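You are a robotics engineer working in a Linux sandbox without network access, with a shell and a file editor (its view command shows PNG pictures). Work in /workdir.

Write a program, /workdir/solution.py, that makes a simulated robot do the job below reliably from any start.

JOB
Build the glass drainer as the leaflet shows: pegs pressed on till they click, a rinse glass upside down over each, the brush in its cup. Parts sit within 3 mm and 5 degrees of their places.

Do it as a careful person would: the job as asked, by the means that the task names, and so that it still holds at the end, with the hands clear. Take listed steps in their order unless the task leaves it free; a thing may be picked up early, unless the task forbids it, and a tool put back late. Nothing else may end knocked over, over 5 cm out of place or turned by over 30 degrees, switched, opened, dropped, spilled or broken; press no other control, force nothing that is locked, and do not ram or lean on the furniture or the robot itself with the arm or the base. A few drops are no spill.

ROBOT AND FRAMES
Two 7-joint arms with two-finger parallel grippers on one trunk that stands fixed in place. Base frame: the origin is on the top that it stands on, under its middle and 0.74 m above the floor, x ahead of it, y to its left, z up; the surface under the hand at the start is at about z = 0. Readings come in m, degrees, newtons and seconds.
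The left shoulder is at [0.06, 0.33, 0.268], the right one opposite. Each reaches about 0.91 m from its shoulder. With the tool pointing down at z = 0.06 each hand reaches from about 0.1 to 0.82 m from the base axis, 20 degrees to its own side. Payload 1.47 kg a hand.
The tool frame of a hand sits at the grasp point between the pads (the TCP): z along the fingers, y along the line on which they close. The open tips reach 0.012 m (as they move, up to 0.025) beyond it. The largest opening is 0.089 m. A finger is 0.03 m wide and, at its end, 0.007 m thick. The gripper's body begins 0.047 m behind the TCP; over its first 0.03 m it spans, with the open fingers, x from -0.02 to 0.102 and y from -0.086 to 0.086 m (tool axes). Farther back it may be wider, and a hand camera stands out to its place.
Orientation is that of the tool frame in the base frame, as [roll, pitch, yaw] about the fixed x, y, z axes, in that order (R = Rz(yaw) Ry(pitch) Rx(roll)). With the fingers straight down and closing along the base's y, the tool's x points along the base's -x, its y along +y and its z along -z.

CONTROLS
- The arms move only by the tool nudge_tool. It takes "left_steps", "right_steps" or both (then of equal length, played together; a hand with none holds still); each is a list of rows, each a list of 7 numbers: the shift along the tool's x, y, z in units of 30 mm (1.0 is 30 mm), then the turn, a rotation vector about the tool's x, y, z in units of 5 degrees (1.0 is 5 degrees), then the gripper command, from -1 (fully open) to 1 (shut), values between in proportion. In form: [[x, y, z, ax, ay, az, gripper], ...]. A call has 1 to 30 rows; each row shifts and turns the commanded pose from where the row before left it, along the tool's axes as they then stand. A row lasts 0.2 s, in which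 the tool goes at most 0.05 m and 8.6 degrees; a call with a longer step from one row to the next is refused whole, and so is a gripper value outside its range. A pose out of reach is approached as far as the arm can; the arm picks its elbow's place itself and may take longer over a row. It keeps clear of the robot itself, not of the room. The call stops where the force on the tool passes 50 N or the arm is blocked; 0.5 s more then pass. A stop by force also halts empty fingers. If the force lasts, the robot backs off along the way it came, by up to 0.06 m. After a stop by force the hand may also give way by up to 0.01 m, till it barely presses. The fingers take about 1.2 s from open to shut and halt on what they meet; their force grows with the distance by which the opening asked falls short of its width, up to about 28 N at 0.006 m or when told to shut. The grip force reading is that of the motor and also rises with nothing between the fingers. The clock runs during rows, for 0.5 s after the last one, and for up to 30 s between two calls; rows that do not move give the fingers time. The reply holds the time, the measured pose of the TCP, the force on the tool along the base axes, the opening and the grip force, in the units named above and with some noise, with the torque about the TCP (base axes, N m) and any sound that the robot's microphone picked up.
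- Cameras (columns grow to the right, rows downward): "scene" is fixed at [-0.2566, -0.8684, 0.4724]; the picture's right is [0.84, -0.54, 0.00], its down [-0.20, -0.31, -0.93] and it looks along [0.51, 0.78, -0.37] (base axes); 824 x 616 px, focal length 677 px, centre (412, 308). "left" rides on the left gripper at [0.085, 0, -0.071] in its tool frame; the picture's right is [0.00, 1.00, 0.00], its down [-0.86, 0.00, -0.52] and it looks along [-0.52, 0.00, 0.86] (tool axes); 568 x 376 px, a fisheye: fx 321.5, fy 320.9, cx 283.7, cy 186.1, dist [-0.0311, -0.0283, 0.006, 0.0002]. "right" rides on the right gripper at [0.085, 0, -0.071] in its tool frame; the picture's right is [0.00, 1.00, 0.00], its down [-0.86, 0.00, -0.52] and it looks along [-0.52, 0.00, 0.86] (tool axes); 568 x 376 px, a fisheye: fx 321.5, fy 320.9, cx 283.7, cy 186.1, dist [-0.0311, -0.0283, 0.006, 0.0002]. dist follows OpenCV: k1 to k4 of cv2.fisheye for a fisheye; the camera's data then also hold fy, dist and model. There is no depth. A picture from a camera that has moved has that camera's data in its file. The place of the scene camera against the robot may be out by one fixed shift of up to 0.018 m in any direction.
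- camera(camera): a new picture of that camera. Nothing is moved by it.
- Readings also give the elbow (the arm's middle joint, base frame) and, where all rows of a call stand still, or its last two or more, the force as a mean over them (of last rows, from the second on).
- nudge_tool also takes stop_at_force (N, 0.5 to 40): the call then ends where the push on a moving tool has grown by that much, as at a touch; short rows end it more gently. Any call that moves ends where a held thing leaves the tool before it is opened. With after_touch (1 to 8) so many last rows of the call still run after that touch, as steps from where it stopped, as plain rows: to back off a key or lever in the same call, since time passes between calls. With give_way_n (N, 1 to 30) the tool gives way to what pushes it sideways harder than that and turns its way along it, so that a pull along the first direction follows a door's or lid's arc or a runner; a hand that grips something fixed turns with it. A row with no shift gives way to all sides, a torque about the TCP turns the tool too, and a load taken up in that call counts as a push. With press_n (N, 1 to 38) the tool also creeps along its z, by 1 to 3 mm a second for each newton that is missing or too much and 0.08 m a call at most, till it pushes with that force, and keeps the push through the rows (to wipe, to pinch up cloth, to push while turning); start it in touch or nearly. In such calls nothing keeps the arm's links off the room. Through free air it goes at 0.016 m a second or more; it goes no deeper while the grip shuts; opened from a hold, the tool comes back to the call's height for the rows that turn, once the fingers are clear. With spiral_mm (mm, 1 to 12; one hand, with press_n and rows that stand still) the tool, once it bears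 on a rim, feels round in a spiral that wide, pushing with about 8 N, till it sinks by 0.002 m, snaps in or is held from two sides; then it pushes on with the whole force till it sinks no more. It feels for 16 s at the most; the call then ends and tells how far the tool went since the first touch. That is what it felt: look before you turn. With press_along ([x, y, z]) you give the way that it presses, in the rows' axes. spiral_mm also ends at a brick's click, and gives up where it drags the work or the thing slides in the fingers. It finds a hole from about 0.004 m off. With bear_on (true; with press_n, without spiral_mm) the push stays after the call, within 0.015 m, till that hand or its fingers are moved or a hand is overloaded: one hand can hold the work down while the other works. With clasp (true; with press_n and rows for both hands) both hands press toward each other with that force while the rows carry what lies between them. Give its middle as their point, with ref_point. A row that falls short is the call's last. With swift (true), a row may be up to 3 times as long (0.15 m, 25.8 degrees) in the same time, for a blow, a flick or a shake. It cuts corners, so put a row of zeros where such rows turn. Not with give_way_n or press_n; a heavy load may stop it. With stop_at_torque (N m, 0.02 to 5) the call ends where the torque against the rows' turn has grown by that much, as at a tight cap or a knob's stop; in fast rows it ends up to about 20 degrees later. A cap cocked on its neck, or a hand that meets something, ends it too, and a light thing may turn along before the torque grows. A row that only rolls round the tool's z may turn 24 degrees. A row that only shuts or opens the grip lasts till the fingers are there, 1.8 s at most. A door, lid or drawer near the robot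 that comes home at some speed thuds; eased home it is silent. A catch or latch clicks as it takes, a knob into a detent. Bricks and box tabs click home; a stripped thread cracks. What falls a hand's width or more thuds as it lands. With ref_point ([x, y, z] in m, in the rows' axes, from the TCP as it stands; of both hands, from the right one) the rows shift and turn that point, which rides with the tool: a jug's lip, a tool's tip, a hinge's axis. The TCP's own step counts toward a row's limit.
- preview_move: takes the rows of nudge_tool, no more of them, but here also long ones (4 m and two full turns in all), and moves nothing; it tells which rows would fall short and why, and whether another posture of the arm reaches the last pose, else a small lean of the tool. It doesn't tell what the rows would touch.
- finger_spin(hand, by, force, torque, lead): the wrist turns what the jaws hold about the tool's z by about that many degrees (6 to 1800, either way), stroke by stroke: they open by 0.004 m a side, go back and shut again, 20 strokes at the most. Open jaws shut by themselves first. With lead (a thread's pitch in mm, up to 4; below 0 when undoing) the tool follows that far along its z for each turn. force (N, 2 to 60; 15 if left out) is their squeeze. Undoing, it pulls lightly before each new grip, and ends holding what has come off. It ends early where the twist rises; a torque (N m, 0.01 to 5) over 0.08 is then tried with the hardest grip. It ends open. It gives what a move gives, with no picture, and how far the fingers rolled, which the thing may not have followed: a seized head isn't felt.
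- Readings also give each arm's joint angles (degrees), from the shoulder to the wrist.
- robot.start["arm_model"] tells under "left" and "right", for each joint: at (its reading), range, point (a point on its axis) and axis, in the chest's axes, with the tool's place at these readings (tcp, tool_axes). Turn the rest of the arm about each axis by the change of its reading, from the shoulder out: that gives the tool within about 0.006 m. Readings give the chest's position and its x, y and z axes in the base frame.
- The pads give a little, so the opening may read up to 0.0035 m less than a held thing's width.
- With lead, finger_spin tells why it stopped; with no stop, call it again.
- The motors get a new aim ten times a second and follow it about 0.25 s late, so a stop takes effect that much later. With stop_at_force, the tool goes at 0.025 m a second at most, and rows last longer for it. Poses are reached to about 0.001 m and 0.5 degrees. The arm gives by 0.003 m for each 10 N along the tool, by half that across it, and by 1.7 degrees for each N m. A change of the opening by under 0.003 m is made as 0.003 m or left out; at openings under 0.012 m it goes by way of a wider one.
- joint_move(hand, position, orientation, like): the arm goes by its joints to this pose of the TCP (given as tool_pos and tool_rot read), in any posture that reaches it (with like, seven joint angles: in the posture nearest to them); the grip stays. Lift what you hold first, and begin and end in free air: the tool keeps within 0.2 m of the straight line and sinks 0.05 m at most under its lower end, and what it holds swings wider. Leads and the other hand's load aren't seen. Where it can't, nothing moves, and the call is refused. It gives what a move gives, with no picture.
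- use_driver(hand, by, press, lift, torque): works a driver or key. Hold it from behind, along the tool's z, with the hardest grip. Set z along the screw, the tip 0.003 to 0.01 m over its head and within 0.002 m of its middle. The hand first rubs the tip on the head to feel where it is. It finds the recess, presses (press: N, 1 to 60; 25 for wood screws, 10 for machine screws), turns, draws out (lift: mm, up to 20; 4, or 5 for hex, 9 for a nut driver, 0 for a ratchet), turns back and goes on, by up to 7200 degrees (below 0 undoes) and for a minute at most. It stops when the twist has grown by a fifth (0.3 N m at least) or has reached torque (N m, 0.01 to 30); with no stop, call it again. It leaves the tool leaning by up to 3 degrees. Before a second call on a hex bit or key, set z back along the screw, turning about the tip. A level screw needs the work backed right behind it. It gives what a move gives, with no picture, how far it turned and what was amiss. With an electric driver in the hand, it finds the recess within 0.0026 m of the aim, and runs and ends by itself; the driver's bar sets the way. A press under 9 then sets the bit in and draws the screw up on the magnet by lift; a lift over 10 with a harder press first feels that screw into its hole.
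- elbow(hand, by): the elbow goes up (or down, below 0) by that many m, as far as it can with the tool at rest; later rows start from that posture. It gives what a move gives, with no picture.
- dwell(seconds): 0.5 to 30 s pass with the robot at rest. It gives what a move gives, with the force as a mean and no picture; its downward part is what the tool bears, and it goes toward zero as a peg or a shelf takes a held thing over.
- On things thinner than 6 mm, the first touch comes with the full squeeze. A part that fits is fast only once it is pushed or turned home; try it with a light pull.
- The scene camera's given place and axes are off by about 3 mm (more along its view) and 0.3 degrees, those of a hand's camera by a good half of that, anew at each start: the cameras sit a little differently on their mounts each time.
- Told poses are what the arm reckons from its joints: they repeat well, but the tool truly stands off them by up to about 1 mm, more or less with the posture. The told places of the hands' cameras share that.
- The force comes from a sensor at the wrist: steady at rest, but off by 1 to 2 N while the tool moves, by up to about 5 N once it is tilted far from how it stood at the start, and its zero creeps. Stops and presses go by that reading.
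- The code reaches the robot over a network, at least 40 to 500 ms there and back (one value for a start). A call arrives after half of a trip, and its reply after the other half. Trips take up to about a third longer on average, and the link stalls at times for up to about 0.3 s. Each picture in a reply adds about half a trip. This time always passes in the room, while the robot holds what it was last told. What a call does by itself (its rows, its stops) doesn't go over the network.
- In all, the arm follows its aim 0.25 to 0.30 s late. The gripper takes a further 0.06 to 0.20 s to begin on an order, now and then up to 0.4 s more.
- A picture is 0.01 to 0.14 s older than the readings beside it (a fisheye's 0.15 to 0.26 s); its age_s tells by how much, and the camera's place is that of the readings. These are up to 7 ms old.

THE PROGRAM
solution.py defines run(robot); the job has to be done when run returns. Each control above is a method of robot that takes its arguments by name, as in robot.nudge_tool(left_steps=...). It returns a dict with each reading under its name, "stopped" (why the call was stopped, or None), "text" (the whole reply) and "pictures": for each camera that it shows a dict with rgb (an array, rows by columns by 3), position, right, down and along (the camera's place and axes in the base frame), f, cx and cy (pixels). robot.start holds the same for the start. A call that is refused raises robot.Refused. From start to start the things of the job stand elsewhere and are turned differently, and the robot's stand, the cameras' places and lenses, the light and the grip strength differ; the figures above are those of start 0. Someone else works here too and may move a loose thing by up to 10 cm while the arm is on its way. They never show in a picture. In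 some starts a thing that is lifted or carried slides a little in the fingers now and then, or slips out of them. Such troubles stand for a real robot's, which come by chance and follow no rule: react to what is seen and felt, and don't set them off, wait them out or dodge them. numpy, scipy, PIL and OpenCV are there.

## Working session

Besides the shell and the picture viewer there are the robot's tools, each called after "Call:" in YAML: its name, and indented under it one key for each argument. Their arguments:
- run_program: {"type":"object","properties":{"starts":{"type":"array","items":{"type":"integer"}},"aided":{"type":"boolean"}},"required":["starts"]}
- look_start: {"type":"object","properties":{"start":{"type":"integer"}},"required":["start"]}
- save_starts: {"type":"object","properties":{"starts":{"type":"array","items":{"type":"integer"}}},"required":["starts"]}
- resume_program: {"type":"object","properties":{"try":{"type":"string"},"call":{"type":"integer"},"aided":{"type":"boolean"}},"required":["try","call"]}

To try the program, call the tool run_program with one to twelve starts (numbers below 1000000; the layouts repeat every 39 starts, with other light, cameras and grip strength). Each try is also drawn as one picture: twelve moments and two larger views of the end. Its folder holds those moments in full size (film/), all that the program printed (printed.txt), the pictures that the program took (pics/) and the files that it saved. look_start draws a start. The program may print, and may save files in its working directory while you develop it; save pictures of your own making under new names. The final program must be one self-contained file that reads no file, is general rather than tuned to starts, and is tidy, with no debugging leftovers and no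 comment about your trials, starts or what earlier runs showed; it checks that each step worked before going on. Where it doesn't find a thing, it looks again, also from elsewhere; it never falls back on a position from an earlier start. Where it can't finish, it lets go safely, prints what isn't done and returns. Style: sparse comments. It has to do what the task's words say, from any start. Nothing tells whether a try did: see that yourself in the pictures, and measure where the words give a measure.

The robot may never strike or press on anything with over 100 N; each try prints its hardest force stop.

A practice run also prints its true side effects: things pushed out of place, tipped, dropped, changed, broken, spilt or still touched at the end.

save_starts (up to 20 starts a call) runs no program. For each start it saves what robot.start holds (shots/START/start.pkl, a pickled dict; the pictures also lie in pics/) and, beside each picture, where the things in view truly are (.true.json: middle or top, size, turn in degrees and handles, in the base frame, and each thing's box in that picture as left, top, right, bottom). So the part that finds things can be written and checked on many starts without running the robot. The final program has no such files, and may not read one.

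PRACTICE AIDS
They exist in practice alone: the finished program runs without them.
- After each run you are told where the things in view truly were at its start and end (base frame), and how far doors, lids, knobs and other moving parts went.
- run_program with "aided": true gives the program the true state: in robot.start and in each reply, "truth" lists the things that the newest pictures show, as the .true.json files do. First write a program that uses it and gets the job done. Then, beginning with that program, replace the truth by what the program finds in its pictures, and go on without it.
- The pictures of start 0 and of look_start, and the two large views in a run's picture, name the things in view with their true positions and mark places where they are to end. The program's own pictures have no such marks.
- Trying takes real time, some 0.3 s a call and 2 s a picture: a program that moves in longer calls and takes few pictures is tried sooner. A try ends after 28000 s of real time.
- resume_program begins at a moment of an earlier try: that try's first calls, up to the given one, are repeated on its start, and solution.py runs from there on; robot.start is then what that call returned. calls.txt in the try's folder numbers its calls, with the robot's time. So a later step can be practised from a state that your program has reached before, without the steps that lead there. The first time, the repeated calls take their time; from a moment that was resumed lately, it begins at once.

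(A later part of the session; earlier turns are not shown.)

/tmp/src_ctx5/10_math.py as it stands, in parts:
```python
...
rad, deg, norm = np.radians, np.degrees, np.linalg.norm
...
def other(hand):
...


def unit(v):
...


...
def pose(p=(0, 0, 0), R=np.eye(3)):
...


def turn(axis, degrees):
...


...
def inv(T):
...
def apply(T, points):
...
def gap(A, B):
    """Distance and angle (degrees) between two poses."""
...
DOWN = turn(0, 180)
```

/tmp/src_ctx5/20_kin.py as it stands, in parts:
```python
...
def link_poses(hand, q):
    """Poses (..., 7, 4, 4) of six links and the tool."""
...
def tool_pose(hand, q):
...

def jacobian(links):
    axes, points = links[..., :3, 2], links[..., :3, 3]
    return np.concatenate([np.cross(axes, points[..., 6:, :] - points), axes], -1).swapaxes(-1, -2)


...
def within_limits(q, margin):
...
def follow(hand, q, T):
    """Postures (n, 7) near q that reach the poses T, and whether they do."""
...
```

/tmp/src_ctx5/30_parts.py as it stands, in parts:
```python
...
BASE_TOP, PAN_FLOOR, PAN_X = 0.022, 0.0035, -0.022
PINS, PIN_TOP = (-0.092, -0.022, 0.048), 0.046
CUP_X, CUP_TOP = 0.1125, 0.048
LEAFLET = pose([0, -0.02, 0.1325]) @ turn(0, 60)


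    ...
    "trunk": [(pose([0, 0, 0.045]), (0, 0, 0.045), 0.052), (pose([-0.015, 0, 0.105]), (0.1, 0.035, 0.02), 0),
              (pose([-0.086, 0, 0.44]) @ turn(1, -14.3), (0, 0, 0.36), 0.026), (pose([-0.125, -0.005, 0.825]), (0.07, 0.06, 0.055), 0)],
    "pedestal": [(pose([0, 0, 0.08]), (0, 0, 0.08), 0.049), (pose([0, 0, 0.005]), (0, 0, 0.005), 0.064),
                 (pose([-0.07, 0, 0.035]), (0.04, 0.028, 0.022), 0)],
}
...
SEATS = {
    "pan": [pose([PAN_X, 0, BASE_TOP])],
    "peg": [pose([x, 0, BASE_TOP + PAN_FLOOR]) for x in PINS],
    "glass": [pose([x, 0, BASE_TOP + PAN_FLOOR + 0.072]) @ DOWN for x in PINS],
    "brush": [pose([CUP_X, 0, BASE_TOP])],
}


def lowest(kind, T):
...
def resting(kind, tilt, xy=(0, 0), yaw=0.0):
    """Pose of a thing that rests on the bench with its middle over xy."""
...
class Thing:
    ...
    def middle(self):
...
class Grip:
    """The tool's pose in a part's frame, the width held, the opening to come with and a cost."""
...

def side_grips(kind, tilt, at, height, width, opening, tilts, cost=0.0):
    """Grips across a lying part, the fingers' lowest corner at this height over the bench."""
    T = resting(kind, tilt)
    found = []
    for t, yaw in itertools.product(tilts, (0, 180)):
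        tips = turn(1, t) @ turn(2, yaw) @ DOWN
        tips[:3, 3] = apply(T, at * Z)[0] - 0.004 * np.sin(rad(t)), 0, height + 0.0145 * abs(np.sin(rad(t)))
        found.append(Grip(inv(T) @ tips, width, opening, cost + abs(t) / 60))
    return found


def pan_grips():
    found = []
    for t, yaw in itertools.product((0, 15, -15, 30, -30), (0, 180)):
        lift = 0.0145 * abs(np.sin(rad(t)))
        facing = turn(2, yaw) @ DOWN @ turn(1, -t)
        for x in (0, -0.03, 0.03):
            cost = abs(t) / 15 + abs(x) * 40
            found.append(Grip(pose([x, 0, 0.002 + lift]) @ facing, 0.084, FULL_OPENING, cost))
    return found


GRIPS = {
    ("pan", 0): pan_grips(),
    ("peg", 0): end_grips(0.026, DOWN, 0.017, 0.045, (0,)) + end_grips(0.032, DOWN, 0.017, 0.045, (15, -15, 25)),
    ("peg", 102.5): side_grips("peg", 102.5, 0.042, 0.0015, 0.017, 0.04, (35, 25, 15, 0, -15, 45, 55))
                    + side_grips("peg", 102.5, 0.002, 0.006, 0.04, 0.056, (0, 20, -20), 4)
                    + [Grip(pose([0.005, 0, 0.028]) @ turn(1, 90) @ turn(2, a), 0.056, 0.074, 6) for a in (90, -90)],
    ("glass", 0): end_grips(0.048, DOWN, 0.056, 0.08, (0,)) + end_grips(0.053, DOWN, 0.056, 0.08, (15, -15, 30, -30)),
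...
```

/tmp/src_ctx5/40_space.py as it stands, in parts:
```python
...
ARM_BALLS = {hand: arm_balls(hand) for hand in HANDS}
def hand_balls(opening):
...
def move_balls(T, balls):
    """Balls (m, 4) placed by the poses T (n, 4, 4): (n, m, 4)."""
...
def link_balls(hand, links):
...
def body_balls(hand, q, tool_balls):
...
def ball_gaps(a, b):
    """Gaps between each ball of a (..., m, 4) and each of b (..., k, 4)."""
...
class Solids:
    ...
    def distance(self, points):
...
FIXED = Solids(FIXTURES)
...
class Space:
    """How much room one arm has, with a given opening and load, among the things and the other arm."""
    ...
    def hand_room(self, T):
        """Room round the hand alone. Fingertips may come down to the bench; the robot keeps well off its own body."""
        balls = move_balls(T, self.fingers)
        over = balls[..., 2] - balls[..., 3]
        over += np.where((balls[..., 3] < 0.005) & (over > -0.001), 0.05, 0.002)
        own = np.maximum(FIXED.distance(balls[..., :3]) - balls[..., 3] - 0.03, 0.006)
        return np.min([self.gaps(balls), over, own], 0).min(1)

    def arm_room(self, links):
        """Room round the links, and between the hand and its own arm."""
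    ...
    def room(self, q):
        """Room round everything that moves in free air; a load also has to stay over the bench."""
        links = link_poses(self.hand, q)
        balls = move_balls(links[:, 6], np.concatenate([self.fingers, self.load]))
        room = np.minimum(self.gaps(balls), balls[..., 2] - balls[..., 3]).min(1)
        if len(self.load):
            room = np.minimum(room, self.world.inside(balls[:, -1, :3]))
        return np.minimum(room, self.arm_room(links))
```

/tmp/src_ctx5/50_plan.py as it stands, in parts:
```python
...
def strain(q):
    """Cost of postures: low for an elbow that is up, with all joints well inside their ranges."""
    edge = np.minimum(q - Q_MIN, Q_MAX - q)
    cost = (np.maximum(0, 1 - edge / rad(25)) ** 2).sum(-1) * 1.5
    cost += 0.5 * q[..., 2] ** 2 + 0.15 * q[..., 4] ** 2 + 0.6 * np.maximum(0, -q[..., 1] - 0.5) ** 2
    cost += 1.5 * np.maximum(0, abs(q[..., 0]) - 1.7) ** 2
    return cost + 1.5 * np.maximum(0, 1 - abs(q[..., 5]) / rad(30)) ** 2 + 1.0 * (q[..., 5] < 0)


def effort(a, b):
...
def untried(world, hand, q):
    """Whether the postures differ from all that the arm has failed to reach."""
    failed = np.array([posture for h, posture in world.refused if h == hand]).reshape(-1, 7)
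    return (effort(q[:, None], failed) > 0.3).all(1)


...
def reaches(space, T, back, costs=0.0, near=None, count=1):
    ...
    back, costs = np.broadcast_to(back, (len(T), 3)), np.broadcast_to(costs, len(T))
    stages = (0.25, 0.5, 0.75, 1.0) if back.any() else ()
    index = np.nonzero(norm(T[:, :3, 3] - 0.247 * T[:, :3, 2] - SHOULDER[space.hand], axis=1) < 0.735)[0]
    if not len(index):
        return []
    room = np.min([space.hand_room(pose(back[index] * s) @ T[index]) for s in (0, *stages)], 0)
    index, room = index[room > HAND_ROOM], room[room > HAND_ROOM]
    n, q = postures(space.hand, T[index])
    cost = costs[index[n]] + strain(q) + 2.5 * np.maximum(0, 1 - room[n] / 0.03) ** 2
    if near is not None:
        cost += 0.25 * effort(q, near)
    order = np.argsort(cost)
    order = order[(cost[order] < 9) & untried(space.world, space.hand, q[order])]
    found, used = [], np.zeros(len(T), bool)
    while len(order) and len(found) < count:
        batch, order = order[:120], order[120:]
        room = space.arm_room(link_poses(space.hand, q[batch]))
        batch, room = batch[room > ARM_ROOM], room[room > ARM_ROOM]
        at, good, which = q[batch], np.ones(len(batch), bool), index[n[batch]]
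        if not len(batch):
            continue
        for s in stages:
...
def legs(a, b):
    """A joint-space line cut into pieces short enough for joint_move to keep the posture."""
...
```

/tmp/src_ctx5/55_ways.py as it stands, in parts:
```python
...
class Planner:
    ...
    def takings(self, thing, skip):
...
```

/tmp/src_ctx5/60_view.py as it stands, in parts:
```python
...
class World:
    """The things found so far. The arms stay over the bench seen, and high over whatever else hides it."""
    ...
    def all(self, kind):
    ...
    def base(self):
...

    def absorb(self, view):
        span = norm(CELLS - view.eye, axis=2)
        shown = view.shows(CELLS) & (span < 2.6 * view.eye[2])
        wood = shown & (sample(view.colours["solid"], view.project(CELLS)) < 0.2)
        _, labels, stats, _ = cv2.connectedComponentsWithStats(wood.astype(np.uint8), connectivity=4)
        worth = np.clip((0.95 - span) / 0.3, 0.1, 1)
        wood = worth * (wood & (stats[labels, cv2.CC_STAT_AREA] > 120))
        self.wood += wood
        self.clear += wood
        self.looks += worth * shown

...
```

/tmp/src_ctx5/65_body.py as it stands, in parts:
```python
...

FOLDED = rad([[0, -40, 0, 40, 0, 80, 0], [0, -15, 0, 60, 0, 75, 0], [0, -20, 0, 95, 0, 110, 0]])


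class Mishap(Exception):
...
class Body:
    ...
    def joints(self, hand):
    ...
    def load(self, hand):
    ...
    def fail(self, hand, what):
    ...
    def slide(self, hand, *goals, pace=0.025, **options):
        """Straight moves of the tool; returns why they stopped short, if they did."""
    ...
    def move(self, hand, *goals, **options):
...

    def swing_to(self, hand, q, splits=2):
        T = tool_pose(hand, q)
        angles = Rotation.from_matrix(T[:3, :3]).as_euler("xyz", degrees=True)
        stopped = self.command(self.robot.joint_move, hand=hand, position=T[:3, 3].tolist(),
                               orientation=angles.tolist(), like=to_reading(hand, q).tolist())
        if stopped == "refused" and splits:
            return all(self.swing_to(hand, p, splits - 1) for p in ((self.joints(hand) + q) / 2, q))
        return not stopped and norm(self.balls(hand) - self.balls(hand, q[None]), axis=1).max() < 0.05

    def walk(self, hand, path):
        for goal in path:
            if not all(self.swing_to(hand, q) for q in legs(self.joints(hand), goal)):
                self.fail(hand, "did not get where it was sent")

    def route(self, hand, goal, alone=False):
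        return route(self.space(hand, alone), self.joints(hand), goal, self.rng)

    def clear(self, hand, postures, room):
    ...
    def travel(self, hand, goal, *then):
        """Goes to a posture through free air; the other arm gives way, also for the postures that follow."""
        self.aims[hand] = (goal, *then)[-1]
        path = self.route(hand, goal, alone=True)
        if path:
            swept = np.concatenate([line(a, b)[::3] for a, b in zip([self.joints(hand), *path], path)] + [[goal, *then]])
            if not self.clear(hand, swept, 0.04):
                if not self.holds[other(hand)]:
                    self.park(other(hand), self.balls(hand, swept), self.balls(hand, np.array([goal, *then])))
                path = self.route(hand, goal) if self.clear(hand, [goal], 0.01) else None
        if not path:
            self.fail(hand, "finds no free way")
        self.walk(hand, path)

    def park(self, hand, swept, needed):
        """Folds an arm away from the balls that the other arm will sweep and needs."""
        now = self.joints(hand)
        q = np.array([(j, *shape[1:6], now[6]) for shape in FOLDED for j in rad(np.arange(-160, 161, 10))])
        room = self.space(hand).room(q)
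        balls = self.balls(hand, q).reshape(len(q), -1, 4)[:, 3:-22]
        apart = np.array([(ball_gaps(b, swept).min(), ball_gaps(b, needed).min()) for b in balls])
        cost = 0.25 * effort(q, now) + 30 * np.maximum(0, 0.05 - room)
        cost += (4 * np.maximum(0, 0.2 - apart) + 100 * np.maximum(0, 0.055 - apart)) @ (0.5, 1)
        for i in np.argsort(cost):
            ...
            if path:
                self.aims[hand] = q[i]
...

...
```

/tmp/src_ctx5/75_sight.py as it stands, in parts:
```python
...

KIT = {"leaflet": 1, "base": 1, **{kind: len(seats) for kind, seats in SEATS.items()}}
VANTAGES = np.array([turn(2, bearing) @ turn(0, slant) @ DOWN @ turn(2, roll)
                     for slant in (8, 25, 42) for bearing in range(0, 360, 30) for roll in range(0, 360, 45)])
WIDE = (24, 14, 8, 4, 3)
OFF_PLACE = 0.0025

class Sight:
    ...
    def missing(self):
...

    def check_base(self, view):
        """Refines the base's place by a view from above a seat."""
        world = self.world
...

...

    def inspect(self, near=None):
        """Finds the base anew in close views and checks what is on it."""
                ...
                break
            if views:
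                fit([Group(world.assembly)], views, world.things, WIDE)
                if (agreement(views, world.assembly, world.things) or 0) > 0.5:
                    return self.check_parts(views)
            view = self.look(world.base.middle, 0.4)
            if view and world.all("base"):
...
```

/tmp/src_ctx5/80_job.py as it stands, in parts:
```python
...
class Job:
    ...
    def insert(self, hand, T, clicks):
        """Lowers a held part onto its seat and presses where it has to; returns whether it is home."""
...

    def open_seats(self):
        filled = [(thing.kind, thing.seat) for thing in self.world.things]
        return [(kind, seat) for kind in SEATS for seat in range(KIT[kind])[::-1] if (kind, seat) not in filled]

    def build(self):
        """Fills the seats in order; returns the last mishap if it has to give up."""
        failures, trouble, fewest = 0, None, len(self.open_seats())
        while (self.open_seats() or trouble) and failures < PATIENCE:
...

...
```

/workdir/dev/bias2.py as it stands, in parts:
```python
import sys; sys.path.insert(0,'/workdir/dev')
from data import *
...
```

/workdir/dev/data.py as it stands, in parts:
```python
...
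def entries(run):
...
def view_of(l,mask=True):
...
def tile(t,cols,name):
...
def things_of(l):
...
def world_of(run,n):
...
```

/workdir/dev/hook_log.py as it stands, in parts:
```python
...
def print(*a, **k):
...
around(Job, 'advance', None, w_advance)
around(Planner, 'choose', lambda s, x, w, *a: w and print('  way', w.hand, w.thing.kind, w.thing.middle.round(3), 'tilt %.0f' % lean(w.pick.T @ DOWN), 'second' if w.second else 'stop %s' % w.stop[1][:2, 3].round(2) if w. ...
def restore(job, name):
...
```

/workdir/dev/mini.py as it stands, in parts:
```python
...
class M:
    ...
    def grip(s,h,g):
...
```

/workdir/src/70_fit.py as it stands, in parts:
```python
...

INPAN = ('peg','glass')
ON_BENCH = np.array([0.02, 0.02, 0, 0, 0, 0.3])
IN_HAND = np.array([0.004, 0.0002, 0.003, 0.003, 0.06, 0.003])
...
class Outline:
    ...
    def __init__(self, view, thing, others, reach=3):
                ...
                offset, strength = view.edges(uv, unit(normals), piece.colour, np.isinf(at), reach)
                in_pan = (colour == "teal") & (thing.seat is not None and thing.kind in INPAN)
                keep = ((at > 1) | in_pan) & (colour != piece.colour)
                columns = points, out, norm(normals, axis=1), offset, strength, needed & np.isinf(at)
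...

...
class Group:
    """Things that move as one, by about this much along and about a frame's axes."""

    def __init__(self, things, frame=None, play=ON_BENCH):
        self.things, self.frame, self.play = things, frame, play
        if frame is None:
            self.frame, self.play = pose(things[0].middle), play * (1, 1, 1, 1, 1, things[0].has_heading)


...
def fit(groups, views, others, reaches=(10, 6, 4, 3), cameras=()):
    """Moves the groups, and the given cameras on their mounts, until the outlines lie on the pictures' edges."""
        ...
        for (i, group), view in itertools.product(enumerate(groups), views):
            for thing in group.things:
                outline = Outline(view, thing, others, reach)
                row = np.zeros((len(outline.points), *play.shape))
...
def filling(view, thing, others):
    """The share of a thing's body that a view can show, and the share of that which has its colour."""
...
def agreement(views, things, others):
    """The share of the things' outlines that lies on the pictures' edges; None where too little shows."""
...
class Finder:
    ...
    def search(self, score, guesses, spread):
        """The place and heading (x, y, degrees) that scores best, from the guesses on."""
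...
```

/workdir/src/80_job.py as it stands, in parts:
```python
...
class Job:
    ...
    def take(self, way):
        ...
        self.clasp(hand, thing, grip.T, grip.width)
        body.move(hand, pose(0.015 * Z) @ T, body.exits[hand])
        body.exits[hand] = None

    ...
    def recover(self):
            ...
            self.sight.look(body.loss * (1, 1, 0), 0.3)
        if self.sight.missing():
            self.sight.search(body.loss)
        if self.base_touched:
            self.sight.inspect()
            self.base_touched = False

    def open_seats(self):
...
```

```bash
cd /workdir; python3 - <<'E'
p='src/70_fit.py'; s=open(p).read()
s=s.replace("""                in_pan = (colour == "teal") & (thing.seat is not None and thing.kind in INPAN)
""","""                in_pan = (colour == "teal") & (thing.seat is not None)
""")
s=s.replace("INPAN = ('peg','glass')\n","")
open(p,'w').write(s)

p='src/30_parts.py'; s=open(p).read()
old=s[s.index("def side_grips"):s.index("def pan_grips")]
new='''def side_grips(kind, tilt, at, height, width, opening, tilts, cost=0.0, rolls=(0,)):
    """Grips across a lying part, the fingers' lowest corner at this height over the bench."""
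    T = resting(kind, tilt)
    x, _, axis = apply(T, at * Z)
    found = []
    for t, roll, yaw in itertools.product(tilts, rolls, (0, 180)):
        z = height + 0.0145 * abs(np.sin(rad(t))) + (opening / 2 + 0.006) * abs(np.sin(rad(roll)))
        place = x - 0.004 * np.sin(rad(t)), (axis - z) * np.tan(rad(roll)), z
        tips = pose(place) @ turn(0, roll) @ turn(1, t) @ turn(2, yaw) @ DOWN
        found.append(Grip(inv(T) @ tips, width, opening, cost + abs(t) / 60))
    return found


'''
s=s.replace(old,new)
s=s.replace("""                    + side_grips("peg", 102.5, 0.002, 0.006, 0.04, 0.056, (0, 20, -20), 4)
""","""                    + side_grips("peg", 102.5, 0.04, 0.0005, 0.017, 0.03, (0, 15, -15), 2.5, (14, -14))
                    + side_grips("peg", 102.5, 0.002, 0.004, 0.04, 0.054, (0, 20, -20), 4, (0, 16, -16))
""")
open(p,'w').write(s)
E
cat > /tmp/t7.py <<'E'
import sys,time; sys.path.insert(0,'/workdir/dev')
from data import *
w=world_of('019_start7',246); pl=Planner(w)
for t in w.things: print(t.kind,t.middle.round(3),t.rest,t.seat)
peg=[t for t in w.all('peg') if t.seat is None][0]; t0=time.time()
for way in pl.takings(peg,()):
    b=move_balls(way.pick.T[None],hand_balls(way.grip.opening))[0]
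    k=GRIPS['peg',102.5].index(way.grip)
    print(way.hand,k,'w',way.grip.width,'cost %.1f'%way.cost,'z',way.pick.T[:3,2].round(2),'fixed gap %.3f'%(FIXED.distance(b[:,:3])-b[:,3]).min(),'other %.3f'%ball_gaps(b,Space(w,way.hand,.04).neighbour).min(),deg(way.pick.q).round())
print(time.time()-t0)
for g in w.all('glass'):
    print(g.middle.round(3))
    for way in pl.takings(g,())[:5]:
        b=move_balls(way.pick.T[None],hand_balls(way.grip.opening))[0]
        print('  ',way.hand,'cost %.1f'%way.cost,'z',way.pick.T[:3,2].round(2),'fixed gap %.3f'%(FIXED.distance(b[:,:3])-b[:,3]).min(),'other %.3f'%ball_gaps(b,Space(w,way.hand,.04).neighbour).min(),deg(way.pick.q).round())
E
python3 /tmp/t7.py
cat > /tmp/pr.py <<'E'
import sys,re; sys.path.insert(0,'/workdir/dev')
from data import *
D=pickle.load(open('/workdir/runs/021_start0/probe.pkl','rb'))
rows=[]
for h,qs,qo,op,text in D:
    m=re.search(r'row (\d+): ([^)\n;]*)',text)
    k=int(m[1]) if m else len(qs)
    ob=body_balls(other(h),qo[None],hand_balls(.089))[0]
    def gaps(q):
        L=link_poses(h,q[None]); hb=move_balls(L[:,6],hand_balls(op))[0]; ab=link_balls(h,L)[0]; idx=ARM_BALLS[h][0]; fa=ab[idx>=3]
        sp=Space.__new__(Space); 
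        return [(FIXED.distance(hb[:,:3])-hb[:,3]).min(),(FIXED.distance(fa[:,:3])-fa[:,3]).min(),ball_gaps(np.vstack([hb,ab]),ob).min(),ball_gaps(ab[idx<=3],hb).min(),ball_gaps(ab[idx==4],hb).min(),ball_gaps(ab[idx<=1],ab[idx>=4]).min()]
    if m and 'body' in m[2] or m and 'other' in m[2]: rows.append((m[2][:30],(np.array(gaps(qs[min(k,len(qs)-1)]))*1000).round().astype(int).tolist(),deg(qs[min(k,len(qs)-1),5]).round(),tool_pose(h,qs[min(k,len(qs)-1)])[:3,3].round(2).tolist()))
print('hand-fixed arm-fixed other hand-upper hand-fore fold')
for r in sorted(rows,key=lambda r:(np.argmin(r[1][:4]),min(r[1][:4]))): print(*r)
E
python3 /tmp/pr.py | awk 'NR%2==1' | head -70
```

```text
base [0.255 0.17  0.009] 0 None
leaflet [0.485 0.058 0.13 ] 0 None
glass [ 0.082 -0.091  0.036] 0 None
glass [ 0.033 -0.204  0.036] 0 None
glass [0.001 0.194 0.036] 0 None
pan [0.27  0.185 0.03 ] 0 0
peg [0.15  0.249 0.014] 102.5 None
peg [0.221 0.136 0.053] 0 2
peg [0.27  0.185 0.053] 0 1
brush [ 0.322 -0.239  0.06 ] 0 None
right 8 w 0.017 cost 2.1 z [ 0.06  0.25 -0.97] fixed gap 0.021 other 0.024 [ 69.  33.  12.  67. -19.  20.  18.]
right 9 w 0.017 cost 2.1 z [ 0.06  0.25 -0.97] fixed gap 0.021 other 0.024 [  55.   36.   26.   68.  -37.   24. -150.]
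right 14 w 0.017 cost 4.1 z [-0.24  0.05 -0.97] fixed gap 0.027 other 0.033 [ 76.  39.   1.  84.  19.  47. -14.]
right 15 w 0.017 cost 4.3 z [-0.24  0.05 -0.97] fixed gap 0.027 other 0.033 [ 97.  43. -26.  86.  40.  53. 154.]
right 18 w 0.017 cost 4.4 z [-0.28 -0.2  -0.94] fixed gap 0.021 other 0.025 [ 77.  52.  -2. 109.  15.  74. -10.]
right 22 w 0.017 cost 4.5 z [-0.17  0.3  -0.94] fixed gap 0.030 other 0.052 [ 84.  32.  -5.  68.  39.  25. -30.]
right 23 w 0.017 cost 4.5 z [-0.17  0.3  -0.94] fixed gap 0.030 other 0.052 [ 84.  32.  -5.  68.  39.  25. 150.]
left 8 w 0.017 cost 4.8 z [ 0.06  0.25 -0.97] fixed gap 0.021 other 0.443 [ -65.    2.   -3.   17. -162.  -29.   18.]
right 19 w 0.017 cost 4.9 z [-0.28 -0.2  -0.94] fixed gap 0.021 other 0.025 [ 90.  55. -23. 110.  32.  78. 162.]
right 28 w 0.04 cost 5.0 z [-0.27  0.06 -0.96] fixed gap 0.041 other 0.053 [ 75.  33.   1.  74.  23.  44. -18.]
left 9 w 0.017 cost 5.1 z [ 0.06  0.25 -0.97] fixed gap 0.021 other 0.411 [ -65.    2.   -3.   17. -162.  -29. -162.]
right 29 w 0.04 cost 5.1 z [-0.27  0.06 -0.96] fixed gap 0.041 other 0.053 [ 91.  34. -17.  75.  36.  48. 154.]
right 26 w 0.04 cost 5.8 z [ 0.  0. -1.] fixed gap 0.031 other 0.024 [85. 33. -4. 73.  3. 40.  2.]
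right 40 w 0.04 cost 5.9 z [-0.18  0.39 -0.9 ] fixed gap 0.047 other 0.069 [ 95.  26. -15.  58.  64.  22. -50.]
right 41 w 0.04 cost 5.9 z [-0.18  0.39 -0.9 ] fixed gap 0.047 other 0.082 [ 95.  26. -15.  58.  64.  22. 130.]
right 34 w 0.04 cost 5.9 z [-0.33 -0.28 -0.9 ] fixed gap 0.031 other 0.032 [ 73.  49.   3. 104.  13.  77. -10.]
right 43 w 0.04 cost 6.1 z [ 0.33  0.28 -0.9 ] fixed gap 0.037 other 0.032 [  76.   26.    8.   59.  -57.   24. -126.]
right 38 w 0.04 cost 6.1 z [ 0.08  0.33 -0.94] fixed gap 0.039 other 0.038 [ 42.  33.  36.  58. -61.  19.  50.]
right 39 w 0.04 cost 6.1 z [ 0.08  0.33 -0.94] fixed gap 0.039 other 0.059 [  42.   33.   36.   58.  -61.   19. -130.]
right 27 w 0.04 cost 6.1 z [-0.  0. -1.] fixed gap 0.031 other 0.024 [  47.   41.   39.   75.  -34.   47. -154.]
left 41 w 0.04 cost 6.2 z [-0.18  0.39 -0.9 ] fixed gap 0.047 other 0.367 [-54. -20.  -3.   8.   3.  53.  46.]
left 40 w 0.04 cost 6.2 z [-0.18  0.39 -0.9 ] fixed gap 0.047 other 0.393 [ -54.  -20.   -3.    8.    3.   53. -134.]
right 35 w 0.04 cost 6.3 z [-0.33 -0.28 -0.9 ] fixed gap 0.031 other 0.032 [ 94.  53. -29. 105.  35.  83. 158.]
left 18 w 0.017 cost 7.0 z [-0.28 -0.2  -0.94] fixed gap 0.021 other 0.502 [-14.   6.  17.  19. 157. -33. 126.]
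left 19 w 0.017 cost 7.0 z [-0.28 -0.2  -0.94] fixed gap 0.021 other 0.454 [-14.   6.  17.  19. 157. -33. -54.]
left 15 w 0.017 cost 7.3 z [-0.24  0.05 -0.97] fixed gap 0.027 other 0.427 [-100.   18.   83.   19.  147.  -36.  -62.]
left 14 w 0.017 cost 7.3 z [-0.24  0.05 -0.97] fixed gap 0.027 other 0.470 [-100.   18.   83.   19.  147.  -36.  118.]
left 23 w 0.017 cost 7.3 z [-0.17  0.3  -0.94] fixed gap 0.030 other 0.408 [-111.   27.   73.   25.  153.  -40.  -86.]
left 22 w 0.017 cost 7.3 z [-0.17  0.3  -0.94] fixed gap 0.030 other 0.439 [-111.   27.   73.   25.  153.  -40.   94.]
left 28 w 0.04 cost 7.8 z [-0.27  0.06 -0.96] fixed gap 0.041 other 0.433 [-103.   19.   76.   22.  144.  -40.  110.]
left 29 w 0.04 cost 7.8 z [-0.27  0.06 -0.96] fixed gap 0.041 other 0.390 [-103.   19.   76.   22.  144.  -40.  -70.]
left 43 w 0.04 cost 8.2 z [ 0.33  0.28 -0.9 ] fixed gap 0.037 other 0.370 [ -89.    8.  -12.   20. -150.  -36.  150.]
left 38 w 0.04 cost 8.2 z [ 0.08  0.33 -0.94] fixed gap 0.039 other 0.395 [ -70.   11.   -7.   26. -163.  -35.   10.]
left 34 w 0.04 cost 8.2 z [-0.33 -0.28 -0.9 ] fixed gap 0.031 other 0.475 [-13.   8.  13.  19. 148. -35. 130.]
left 35 w 0.04 cost 8.2 z [-0.33 -0.28 -0.9 ] fixed gap 0.031 other 0.426 [-13.   8.  13.  19. 148. -35. -50.]
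left 26 w 0.04 cost 9.0 z [ 0.  0. -1.] fixed gap 0.031 other 0.435 [-112.  -13.   47.   12. -154.  -23.   14.]
left 39 w 0.04 cost 9.0 z [ 0.08  0.33 -0.94] fixed gap 0.039 other 0.370 [ -81.   11.    5.   27. -166.  -35. -166.]
left 27 w 0.04 cost 9.2 z [-0.  0. -1.] fixed gap 0.031 other 0.392 [ -99.  -10.   38.   13. -163.  -22. -154.]
1.5756559371948242
[ 0.082 -0.091  0.036]
   left cost 1.5 z [-0.06  0.25 -0.97] fixed gap 0.044 other 0.064 [-89.  16.   3.  58.  -4.  57.  -6.]
   left cost 1.6 z [-0. -0. -1.] fixed gap 0.017 other 0.076 [-85.   7.  -2.  42.   0.  35. -10.]
   left cost 2.2 z [-0.23  0.44 -0.87] fixed gap 0.045 other 0.066 [-82.  27.   0.  73. -10.  75. -14.]
   left cost 2.4 z [-0.22  0.14 -0.97] fixed gap 0.020 other 0.105 [-85.  12.   3.  52. -16.  51. 142.]
   right cost 2.9 z [ 0.06 -0.25 -0.97] fixed gap 0.005 other 0.263 [ 55. -19.  35.  20.   9.  51. 158.]
[ 0.033 -0.204  0.036]
   left cost 1.7 z [ 0.17 -0.2  -0.97] fixed gap 0.047 other 0.035 [-83.  19. -13.  57.  30.  31. 110.]
   left cost 2.0 z [ 0.  0. -1.] fixed gap 0.029 other 0.016 [-93.  24.   1.  67.  -0.  43. 122.]
   left cost 2.4 z [-0.2  -0.17 -0.97] fixed gap 0.029 other 0.031 [-83.  19.  -7.  57. -19.  29.  66.]
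   right cost 2.6 z [ 0.41 -0.28 -0.87] fixed gap 0.047 other 0.380 [107. -28.  18.   9.  -4.  64. -22.]
   left cost 3.1 z [-0.38 -0.32 -0.87] fixed gap 0.037 other 0.056 [-83.  18.  -4.  53. -57.  27. -78.]
[0.001 0.194 0.036]
   right cost 0.5 z [-0.  0. -1.] fixed gap 0.048 other 0.035 [  85.   24.   12.   66.   -7.   43. -102.]
   right cost 1.3 z [ 0.24  0.1  -0.97] fixed gap 0.061 other 0.056 [ 84.  23.  19.  63. -33.  43. -78.]
   right cost 1.4 z [ 0.26  0.04 -0.97] fixed gap 0.050 other 0.045 [ 68.  29.  38.  68. -42.  54. 122.]
   left cost 2.1 z [ 0.46  0.2  -0.87] fixed gap 0.055 other 0.383 [-106.  -25.  -30.   12.    1.   62.   26.]
   right cost 2.6 z [ 0.49  0.07 -0.87] fixed gap 0.057 other 0.074 [ 57.  50.  66.  74. -74.  84. -38.]
hand-fixed arm-fixed other hand-upper hand-fore fold
the arm would meet the robot's [-17, 89, 39, 104, 72, 189] 119.0 [0.04, 0.1, 0.22]
the arm would meet the robot's [-4, 98, 121, 56, 62, -3] 125.0 [-0.03, 0.04, 0.33]
the arm would meet the robot's [-4, 135, 38, 102, 63, 99] 126.0 [-0.03, 0.04, 0.34]
the arm would meet the robot's [-4, 53, 36, 133, 72, 125] 83.0 [0.05, -0.01, 0.15]
the arm would meet the robot's [-1, 147, 111, 65, 68, -5] 112.0 [-0.0, 0.02, 0.28]
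the arm would meet the robot's [27, 75, 143, 94, 69, -1] 96.0 [0.1, -0.0, 0.23]
the arm would meet the robot's [14, -46, 132, 216, 53, 215] 30.0 [-0.25, -0.21, 0.86]
the arm would meet the robot's [359, -35, 9, 206, 70, 118] 37.0 [0.34, -0.34, 0.6]
the arm would meet the other a [94, -23, -2, 152, 68, 218] 93.0 [0.15, -0.06, 0.48]
the arm would meet the robot's [105, -5, 0, 153, 56, 141] 96.0 [0.23, -0.01, 0.38]
the arm would meet the other a [164, 51, -44, 153, 58, 153] 96.0 [0.3, -0.05, 0.32]
the arm would meet the robot's [69, 79, -22, 33, 21, 238] 158.0 [0.22, 0.02, 0.25]
the arm would meet the other a [117, 166, -10, 35, 35, 227] 146.0 [0.17, 0.07, 0.33]
the arm would meet the other a [76, 60, -8, 81, 57, 242] 137.0 [0.26, -0.02, 0.12]
the arm would meet the other a [48, 121, -6, 158, 49, 226] 99.0 [0.04, -0.1, 0.18]
the arm would meet the other a [111, 242, -4, 134, 49, 231] 115.0 [0.11, -0.06, 0.27]
the arm would meet the other a [20, 112, -2, 119, 67, 219] 121.0 [0.16, 0.04, 0.17]
the arm would meet the other a [36, 55, 0, 71, 48, 232] 143.0 [0.13, 0.03, 0.21]
the arm would meet the other a [137, 127, 0, 145, 60, 192] 102.0 [0.31, -0.01, 0.22]
the arm would meet the other a [129, 187, 2, 111, 50, 216] 127.0 [0.07, -0.03, 0.54]
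the arm would meet the other a [65, 74, 2, 119, 73, 233] 118.0 [0.07, -0.03, 0.44]
the arm would meet the other a [58, 141, 4, 101, 65, 228] 131.0 [0.12, 0.02, 0.23]
the arm would meet the other a [215, 178, 4, 185, 67, 207] 69.0 [0.25, -0.13, 0.31]
the arm would meet the other a [136, 14, 6, 149, 69, 249] 104.0 [0.22, -0.14, 0.63]
the arm would meet the other a [192, 122, 9, 198, 49, 166] 54.0 [0.16, -0.19, 0.43]
the arm would meet the other a [55, 31, 16, 86, 52, 181] 136.0 [0.17, 0.09, 0.3]
the arm would meet the other a [92, 188, 23, 86, 50, 230] 135.0 [0.12, 0.03, 0.35]
the arm would meet the robot's [77, 127, 42, 137, 56, -10] 93.0 [0.08, -0.07, 0.36]
the arm would meet the robot's [155, 199, 255, -33, 26, 61] 156.0 [0.05, 0.2, 0.4]
the arm would meet the robot's [128, 94, 137, -18, 70, 70] 118.0 [0.16, 0.36, 0.3]
the arm would meet the robot's [77, 38, 297, -16, 19, 36] 159.0 [0.18, 0.24, 0.39]
the arm would meet the robot's [315, 275, 209, -4, -4, 228] 173.0 [0.25, 0.17, 0.47]
the arm would meet the robot's [71, 126, 202, 6, 58, 102] 97.0 [0.14, -0.43, 0.23]
the arm would meet the robot's [104, 97, 197, 11, 59, 120] 103.0 [0.15, -0.41, 0.27]
the arm would meet the robot's [123, 104, 175, 31, 54, -4] 139.0 [0.1, 0.09, 0.38]
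```

```bash
cd /workdir; python3 - <<'E'
def sub(p, *pairs):
    s=open(p).read()
    for a,b in pairs:
        assert s.count(a)==1,(p,a,s.count(a))
        s=s.replace(a,b)
    open(p,'w').write(s)

sub('src/20_kin.py',
('''def jacobian(links):''','''def wrist_out(q):
    """How far the wrist stands from the first joint's axis; below 0 behind it."""
    out = 0.0525 + 0.0775 * np.cos(q[..., 3]) + 0.3425 * np.sin(q[..., 3])
    up = 0.293 + 0.0775 * np.sin(q[..., 3]) - 0.3425 * np.cos(q[..., 3])
    return out * np.cos(q[..., 2]) * np.cos(q[..., 1]) + up * np.sin(q[..., 1])


def jacobian(links):'''))

sub('src/30_parts.py',
('''              (pose([-0.086, 0, 0.44]) @ turn(1, -14.3), (0, 0, 0.36), 0.026), (pose([-0.125, -0.005, 0.825]), (0.07, 0.06, 0.055), 0)],
''','''              (pose([-0.086, 0, 0.44]) @ turn(1, -14.3), (0, 0, 0.36), 0.026),
              (pose([-0.125, 0, 0.825]), (0.05, 0.04, 0.085), 0.055)],
'''))

sub('src/40_space.py',
('''        """Room round the hand alone. Fingertips may come down to the bench; the robot keeps well off its own body."""
''','''        """Room round the hand alone; the fingertips may come down to the bench."""
'''),
('''        own = np.maximum(FIXED.distance(balls[..., :3]) - balls[..., 3] - 0.03, 0.006)
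        return np.min([self.gaps(balls), over, own], 0).min(1)
''','''        return np.minimum(self.gaps(balls), over).min(1)

    def crowding(self, T):
        """From 0 to 1: how likely the robot is to refuse a hand this near its own body."""
        balls = move_balls(T, self.fingers)
        near = np.minimum(FIXED.distance(balls[..., :3]) - balls[..., 3], ball_gaps(balls, self.neighbour).min(-1))
        return np.clip((0.042 - near.min(1)) / 0.022, 0, 1)
'''),
('''        return np.minimum(room, self.arm_room(links))
''','''        # Over the first joint's axis joint_move may come out in another posture.
        return np.min([room, self.arm_room(links), 0.5 * (wrist_out(q) - 0.06)], 0)
'''))

sub('src/50_plan.py',
('''    cost += 1.5 * np.maximum(0, abs(q[..., 0]) - 1.7) ** 2
''','''    cost += 1.5 * np.maximum(0, abs(q[..., 0]) - 1.7) ** 2 + 8 * np.maximum(0, 1 - wrist_out(q) / 0.2) ** 2
'''),
('''    """Whether the postures differ from all that the arm has failed to reach."""
    failed = np.array([posture for h, posture in world.refused if h == hand]).reshape(-1, 7)
    return (effort(q[:, None], failed) > 0.3).all(1)
''','''    """Whether the postures and their tool poses differ from all that the arm has failed to reach."""
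    fresh, failed = np.ones(len(q), bool), [posture for h, posture in world.refused if h == hand]
    T = tool_pose(hand, q) if failed else None
    for posture in failed:
        fresh &= (effort(q, posture) > 0.2) & (abs((T - tool_pose(hand, posture)) * (1, 1, 1, 12)).max((1, 2)) > 0.1)
    return fresh
'''),
('''    cost = costs[index[n]] + strain(q) + 2.5 * np.maximum(0, 1 - room[n] / 0.03) ** 2
''','''    cost = (costs[index] + 2.5 * np.maximum(0, 1 - room / 0.03) ** 2 + 3.5 * space.crowding(T[index]))[n] + strain(q)
'''),
('''    order = order[(cost[order] < 9) & untried(space.world, space.hand, q[order])]
''','''    order = order[cost[order] < 10]
    order = order[untried(space.world, space.hand, q[order])]
'''))

sub('src/65_body.py',
('''FOLDED = rad([[0, -40, 0, 40, 0, 80, 0], [0, -15, 0, 60, 0, 75, 0], [0, -20, 0, 95, 0, 110, 0]])
''','''FOLDED = rad([[0, -40, 0, 40, 0, 80, 0], [0, -15, 0, 60, 0, 75, 0], [0, -20, 0, 95, 0, 110, 0]])
COMPASS = unit(np.array([way for way in itertools.product((-1, 0, 1), (-1, 0, 1), (0, 1)) if any(way)]))
'''),
('''    def swing_to(self, hand, q, splits=2):
        T = tool_pose(hand, q)
''','''    def ease_out(self, hand):
        """Shifts a tool that has too little room to swing, without turning it."""
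        space, q, T = self.space(hand), self.joints(hand), self.pose(hand)
        least, best = space.room(q[None])[0], None
        if least > 0.018:
            return
        at, clear, score = np.tile(q, (len(COMPASS), 1)), np.ones(len(COMPASS), bool), least
        for distance in np.arange(0.015, 0.16, 0.015):
            goals = pose(distance * COMPASS) @ T
            at, reached = follow(hand, at, goals)
            room = space.room(at)
            clear &= reached & within_limits(at, 4) & (room > least - 0.002)
            scores = np.where(clear, np.minimum(room, 0.035) - 0.05 * distance, -1)
            if scores.max() > score:
                score, best = scores.max(), goals[scores.argmax()]
        if best is not None:
            self.slide(hand, best, stop_at_force=8)

    def swing_to(self, hand, q):
        """A short move by the joints, or else by the tool along the same way; returns whether it got there."""
        T = tool_pose(hand, q)
'''),
('''        if stopped == "refused" and splits:
            return all(self.swing_to(hand, p, splits - 1) for p in ((self.joints(hand) + q) / 2, q))
''','''        if stopped == "refused":
            stopped = self.slide(hand, *tool_pose(hand, np.linspace(self.joints(hand), q, 4)[1:]))
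'''),
('''        for goal in path:
            if not all(self.swing_to(hand, q) for q in legs(self.joints(hand), goal)):
                self.fail(hand, "did not get where it was sent")
''','''        for goal in path:
            for q in legs(self.joints(hand), goal):
                before = self.joints(hand)
                if not self.swing_to(hand, q):
                    self.swing_to(hand, before)
                    self.fail(hand, "did not get where it was sent")
'''),
('''        self.aims[hand] = (goal, *then)[-1]
        path''','''        self.aims[hand] = (goal, *then)[-1]
        self.ease_out(hand)
        path'''),
('''        now = self.joints(hand)
        q = np.array([(j''','''        self.ease_out(hand)
        now = self.joints(hand)
        q = np.array([(j'''))

sub('src/80_job.py',
('''        body.move(hand, pose(0.015 * Z) @ T, body.exits[hand])
''','''        lifted = move_balls(body.exits[hand][None], body.load(hand))[0]
        under_trunk = (FIXED.distance(lifted[:, :3]) - lifted[:, 3]).min() < 0.01
        body.move(hand, pose(0.015 * Z) @ T, pose(0.025 * Z) @ T if under_trunk else body.exits[hand])
'''),
('''        if self.sight.missing():
            self.sight.search(body.loss)
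        if self.base_touched:
            self.sight.inspect()
            self.base_touched = False
''','''        if self.world.all("base") and (self.base_touched or self.sight.missing()):
            self.sight.inspect()
            self.base_touched = False
        if self.sight.missing():
            self.sight.search(body.loss)
'''))

s=open('src/75_sight.py').read()
a=s.index("    def check_base"); b=s.index("    def inspect")
s=s[:a]+'''    def fit_assembly(self, views, play, reaches):
        """Fits the base with all that is on it, then the loose-fitting parts by themselves; returns the agreement."""
        world, assembly = self.world, self.world.assembly
        fit([Group(assembly, play=play)], views, world.things, reaches)
        match = agreement(views, assembly, world.things)
        if match and match > 0.5:
            groups = [[t for t in assembly if t.kind in ("base", "peg")]] + [[t] for t in assembly if t.kind == "pan"]
            pan = [(t, inv(world.base.T) @ t.T) for t in assembly[1:] if t.kind != "peg"]
            fit([Group(groups[0], play=ON_BENCH / 10)], views, world.things, (4, 3, 3))
            for thing, place in pan:
                thing.T = world.base.T @ place
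        return match

'''+s[a:]
print(s[a:a+50])
E
grep -n "assembly" src/*.py | cut -c1-170
```

```text
    def fit_assembly(self, views, play, reaches):

src/60_view.py:157:    def assembly(self):
src/70_fit.py:294:        built = world.assembly if len(world.assembly) > 1 else []
src/75_sight.py:116:            fit([Group(world.assembly, play=play)], [view], world.things, reaches)
src/75_sight.py:117:            match = agreement([view], world.assembly, world.things)
src/75_sight.py:125:        for part in self.world.assembly[1:]:
src/75_sight.py:150:                fit([Group(world.assembly)], views, world.things, WIDE)
src/75_sight.py:151:                if (agreement(views, world.assembly, world.things) or 0) > 0.5:
src/75_sight.py:155:                self.finder.relocate(view, world.assembly)
src/80_job.py:235:                parts = np.array([(*thing.middle, 0.06) for thing in self.world.assembly]).reshape(-1, 4)
```

```bash
cd /workdir; cat > /tmp/sub.py <<'E'
def sub(p, *pairs):
    s=open(p).read()
    for a,b in pairs:
        assert s.count(a)==1,(p,a,s.count(a))
        s=s.replace(a,b)
    open(p,'w').write(s)
def cut(p,a,b,new):
    s=open(p).read(); i=s.index(a); j=s.index(b,i) if b else len(s)
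    open(p,'w').write(s[:i]+new+s[j:])
E
python3 - <<'E'
import sys; sys.path.insert(0,'/tmp')
from sub import *
sub('src/70_fit.py',
('''    """Things that move as one, by about this much along and about a frame's axes."""

    def __init__(self, things, frame=None, play=ON_BENCH):
        self.things, self.frame, self.play = things, frame, play
''','''    """Things that move as one, by about this much along and about a frame's axes; the guides' outlines count."""

    def __init__(self, things, frame=None, play=ON_BENCH, guides=None):
        self.things, self.frame, self.play, self.guides = things, frame, play, guides or things
'''),
('''            for thing in group.things:
                outline = Outline''','''            for thing in group.guides:
                outline = Outline'''))
cut('src/75_sight.py',"    def check_base","    def inspect",'''    def fit_assembly(self, views, play, reaches):
        """Fits the base with all that is on it, last by what has no play on it; returns the agreement."""
        assembly, things = self.world.assembly, self.world.things
        firm = [thing for thing in assembly if thing.kind in ("base", "peg")]
        fit([Group(assembly, play=play)], views, things, reaches)
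        fit([Group(assembly, play=ON_BENCH / 10, guides=firm)], views, things, (4, 3, 3))
        return agreement(views, assembly, things)

    def check_base(self, view):
        """Refines the base's place by a view from above a seat."""
        for play, reaches in ((ON_BENCH / (20, 20, 1, 1, 1, 50), (4, 3)), (ON_BENCH, WIDE)):
            match = self.fit_assembly([view], play, reaches)
            if match is None or match > 0.5:
                return
        raise Mishap("the base is not where it was")

    def check_parts(self, views):
        """Strikes out what is not on the base. A glass off its place and a part that fell onto a seat count as loose."""
        world, things = self.world, self.world.things

        def fills(part):
            return [filled for shown, filled in (filling(view, part, things) for view in views) if shown > 0.35]

        def found(part):
            fit([Group([part], play=ON_BENCH / 2)], views, things)
            return (agreement(views, [part], things) or 0) > 0.6 and min(fills(part), default=0) > 0.6

        for part in world.assembly[1:]:
            seated = part.T
            if len(fills(part)) > 1 and max(fills(part)) < 0.25:
                things.remove(part)
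            elif part.kind == "glass" and found(part) and gap(part.T, seated)[0] > OFF_PLACE:
                part.seat = None
            else:
                part.T = seated
        for kind, seat in world.open_seats():
            part = Thing(kind, pose(PEG_TRAVEL * (kind == "peg") * Z) @ world.base.T @ SEATS[kind][seat])
            if kind in self.missing() and all(norm(t.middle - part.middle) > 0.03 for t in world.all(kind)) and found(part):
                things.append(part)

''')
sub('src/75_sight.py',
('''            if views:
                fit([Group(world.assembly)], views, world.things, WIDE)
                if (agreement(views, world.assembly, world.things) or 0) > 0.5:
                    return self.check_parts(views)
''','''            if views and (self.fit_assembly(views, ON_BENCH, WIDE) or 0) > 0.5:
                return self.check_parts(views)
'''),
("OFF_PLACE = 0.0025","OFF_PLACE = 0.0027"),
('''KIT = {"leaflet": 1, "base": 1, **{kind: len(seats) for kind, seats in SEATS.items()}}
''',''))
sub('src/30_parts.py',
("CUP_X, CUP_TOP = 0.1125, 0.048\n","CUP_X, CUP_TOP = 0.1125, 0.048\nPEG_TRAVEL = 0.014\n"),
("PINS, PIN_TOP = (-0.092, -0.022, 0.048), 0.046","PINS = (-0.092, -0.022, 0.048)"),
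('''    "brush": [pose([CUP_X, 0, BASE_TOP])],
}
''','''    "brush": [pose([CUP_X, 0, BASE_TOP])],
}
KIT = {"leaflet": 1, "base": 1, **{kind: len(seats) for kind, seats in SEATS.items()}}
'''))
sub('src/60_view.py',
('''    def absorb(self, view):''','''    def open_seats(self):
        filled = [(thing.kind, thing.seat) for thing in self.things]
        return [(kind, seat) for kind in SEATS for seat in range(KIT[kind])[::-1] if (kind, seat) not in filled]

    def absorb(self, view):'''))
cut('src/80_job.py',"    def open_seats","    def build","")
s=open('src/80_job.py').read().replace("self.open_seats()","self.world.open_seats()"); open('src/80_job.py','w').write(s)
E
grep -n PIN_TOP src/*.py; dev/build.sh log; cat > /tmp/t8.py <<'E'
import sys,time; sys.path.insert(0,'/workdir/dev')
from data import *
# stray hypotheses: drop the last seated part from the world and see whether it is found; and false alarms on open seats
import copy
hit=miss=false=neg=0
for run in sys.argv[1:]:
    L=entries(run)
    for i,l in enumerate(L):
        if not(i and 'inspect' in l['who'] and 'inspect' in L[i-1]['who'] and (i+1==len(L) or 'inspect' not in L[i+1]['who'])): continue
        V=[view_of(l),view_of(L[i-1])]; w=World(np.zeros((1,4))); th=things_of(l)
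        w.things=[t for t in th if t.kind in('base','leaflet') or t.seat is not None]
        s=Sight.__new__(Sight); s.world=w
        m=s.fit_assembly(V,ON_BENCH,WIDE); n=len(w.things); s.check_parts(V)
        f=[t.kind for t in w.things[n:]]; un=[t.kind for t in w.things[:n] if t.kind in SEATS and t.seat is None]; w.things=w.things[:n]
        last=[t for t in w.things if t.seat is not None][-1]; w.things.remove(last); n=len(w.things); s.check_parts(V)
        print(run,l['n'],'%.2f'%m,'false',f,'unseated',un,'removed',last.kind,'found',[t.kind for t in w.things[n:]],flush=True)
E
python3 /tmp/t8.py 019_start10 019_start3 019_start5 > /tmp/a.txt & python3 /tmp/t8.py 019_start4 019_start16 019_start6; wait; cat /tmp/a.txt
```

```text
2132 solution.py
019_start4 94 0.91 false [] unseated [] removed pan found ['pan']
019_start4 154 0.89 false [] unseated [] removed peg found []
019_start4 213 0.80 false [] unseated [] removed peg found []
019_start4 362 0.79 false [] unseated [] removed peg found []
019_start4 410 0.81 false [] unseated [] removed glass found []
019_start4 459 0.83 false [] unseated [] removed glass found []
019_start4 507 0.82 false [] unseated [] removed glass found []
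019_start4 536 0.85 false [] unseated [] removed brush found ['brush']
019_start16 101 0.90 false [] unseated [] removed pan found ['pan']
019_start16 161 0.87 false [] unseated [] removed peg found []
019_start16 244 0.83 false [] unseated [] removed peg found []
019_start16 346 0.83 false [] unseated [] removed peg found []
019_start16 403 0.81 false [] unseated [] removed glass found []
019_start16 465 0.80 false [] unseated [] removed glass found []
019_start16 513 0.85 false [] unseated [] removed glass found []
019_start16 547 0.84 false [] unseated [] removed brush found ['brush']
019_start6 126 0.93 false [] unseated [] removed pan found ['pan']
019_start6 192 0.88 false [] unseated [] removed peg found []
019_start6 306 0.86 false [] unseated [] removed peg found []
019_start6 396 0.87 false [] unseated [] removed peg found []
019_start6 447 0.86 false [] unseated [] removed glass found []
019_start6 493 0.89 false [] unseated [] removed glass found []
019_start6 545 0.89 false [] unseated [] removed glass found []
019_start6 586 0.86 false [] unseated [] removed brush found ['brush']
019_start10 108 0.84 false [] unseated [] removed pan found ['pan']
019_start10 166 0.87 false [] unseated [] removed peg found []
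019_start10 222 0.84 false [] unseated [] removed peg found []
019_start10 279 0.80 false [] unseated [] removed peg found []
019_start10 374 0.78 false [] unseated [] removed glass found []
019_start10 422 0.80 false [] unseated ['glass'] removed glass found []
019_start10 544 0.78 false [] unseated ['glass'] removed glass found []
019_start10 579 0.74 false [] unseated ['glass', 'glass'] removed brush found ['brush']
019_start10 606 0.73 false [] unseated ['glass'] removed glass found []
019_start10 634 0.80 false [] unseated [] removed glass found []
019_start3 93 0.92 false [] unseated [] removed pan found ['pan']
019_start3 149 0.88 false [] unseated [] removed peg found []
019_start3 207 0.84 false [] unseated [] removed peg found []
019_start3 296 0.76 false [] unseated [] removed peg found []
019_start3 346 0.84 false [] unseated [] removed glass found []
019_start3 400 0.83 false [] unseated [] removed glass found []
019_start3 465 0.83 false [] unseated [] removed glass found []
019_start3 495 0.84 false [] unseated [] removed brush found ['brush']
019_start5 88 0.89 false [] unseated [] removed pan found ['pan']
019_start5 151 0.87 false [] unseated [] removed peg found []
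019_start5 215 0.82 false [] unseated [] removed peg found []
019_start5 306 0.86 false [] unseated [] removed peg found []
019_start5 357 0.82 false [] unseated [] removed glass found []
```

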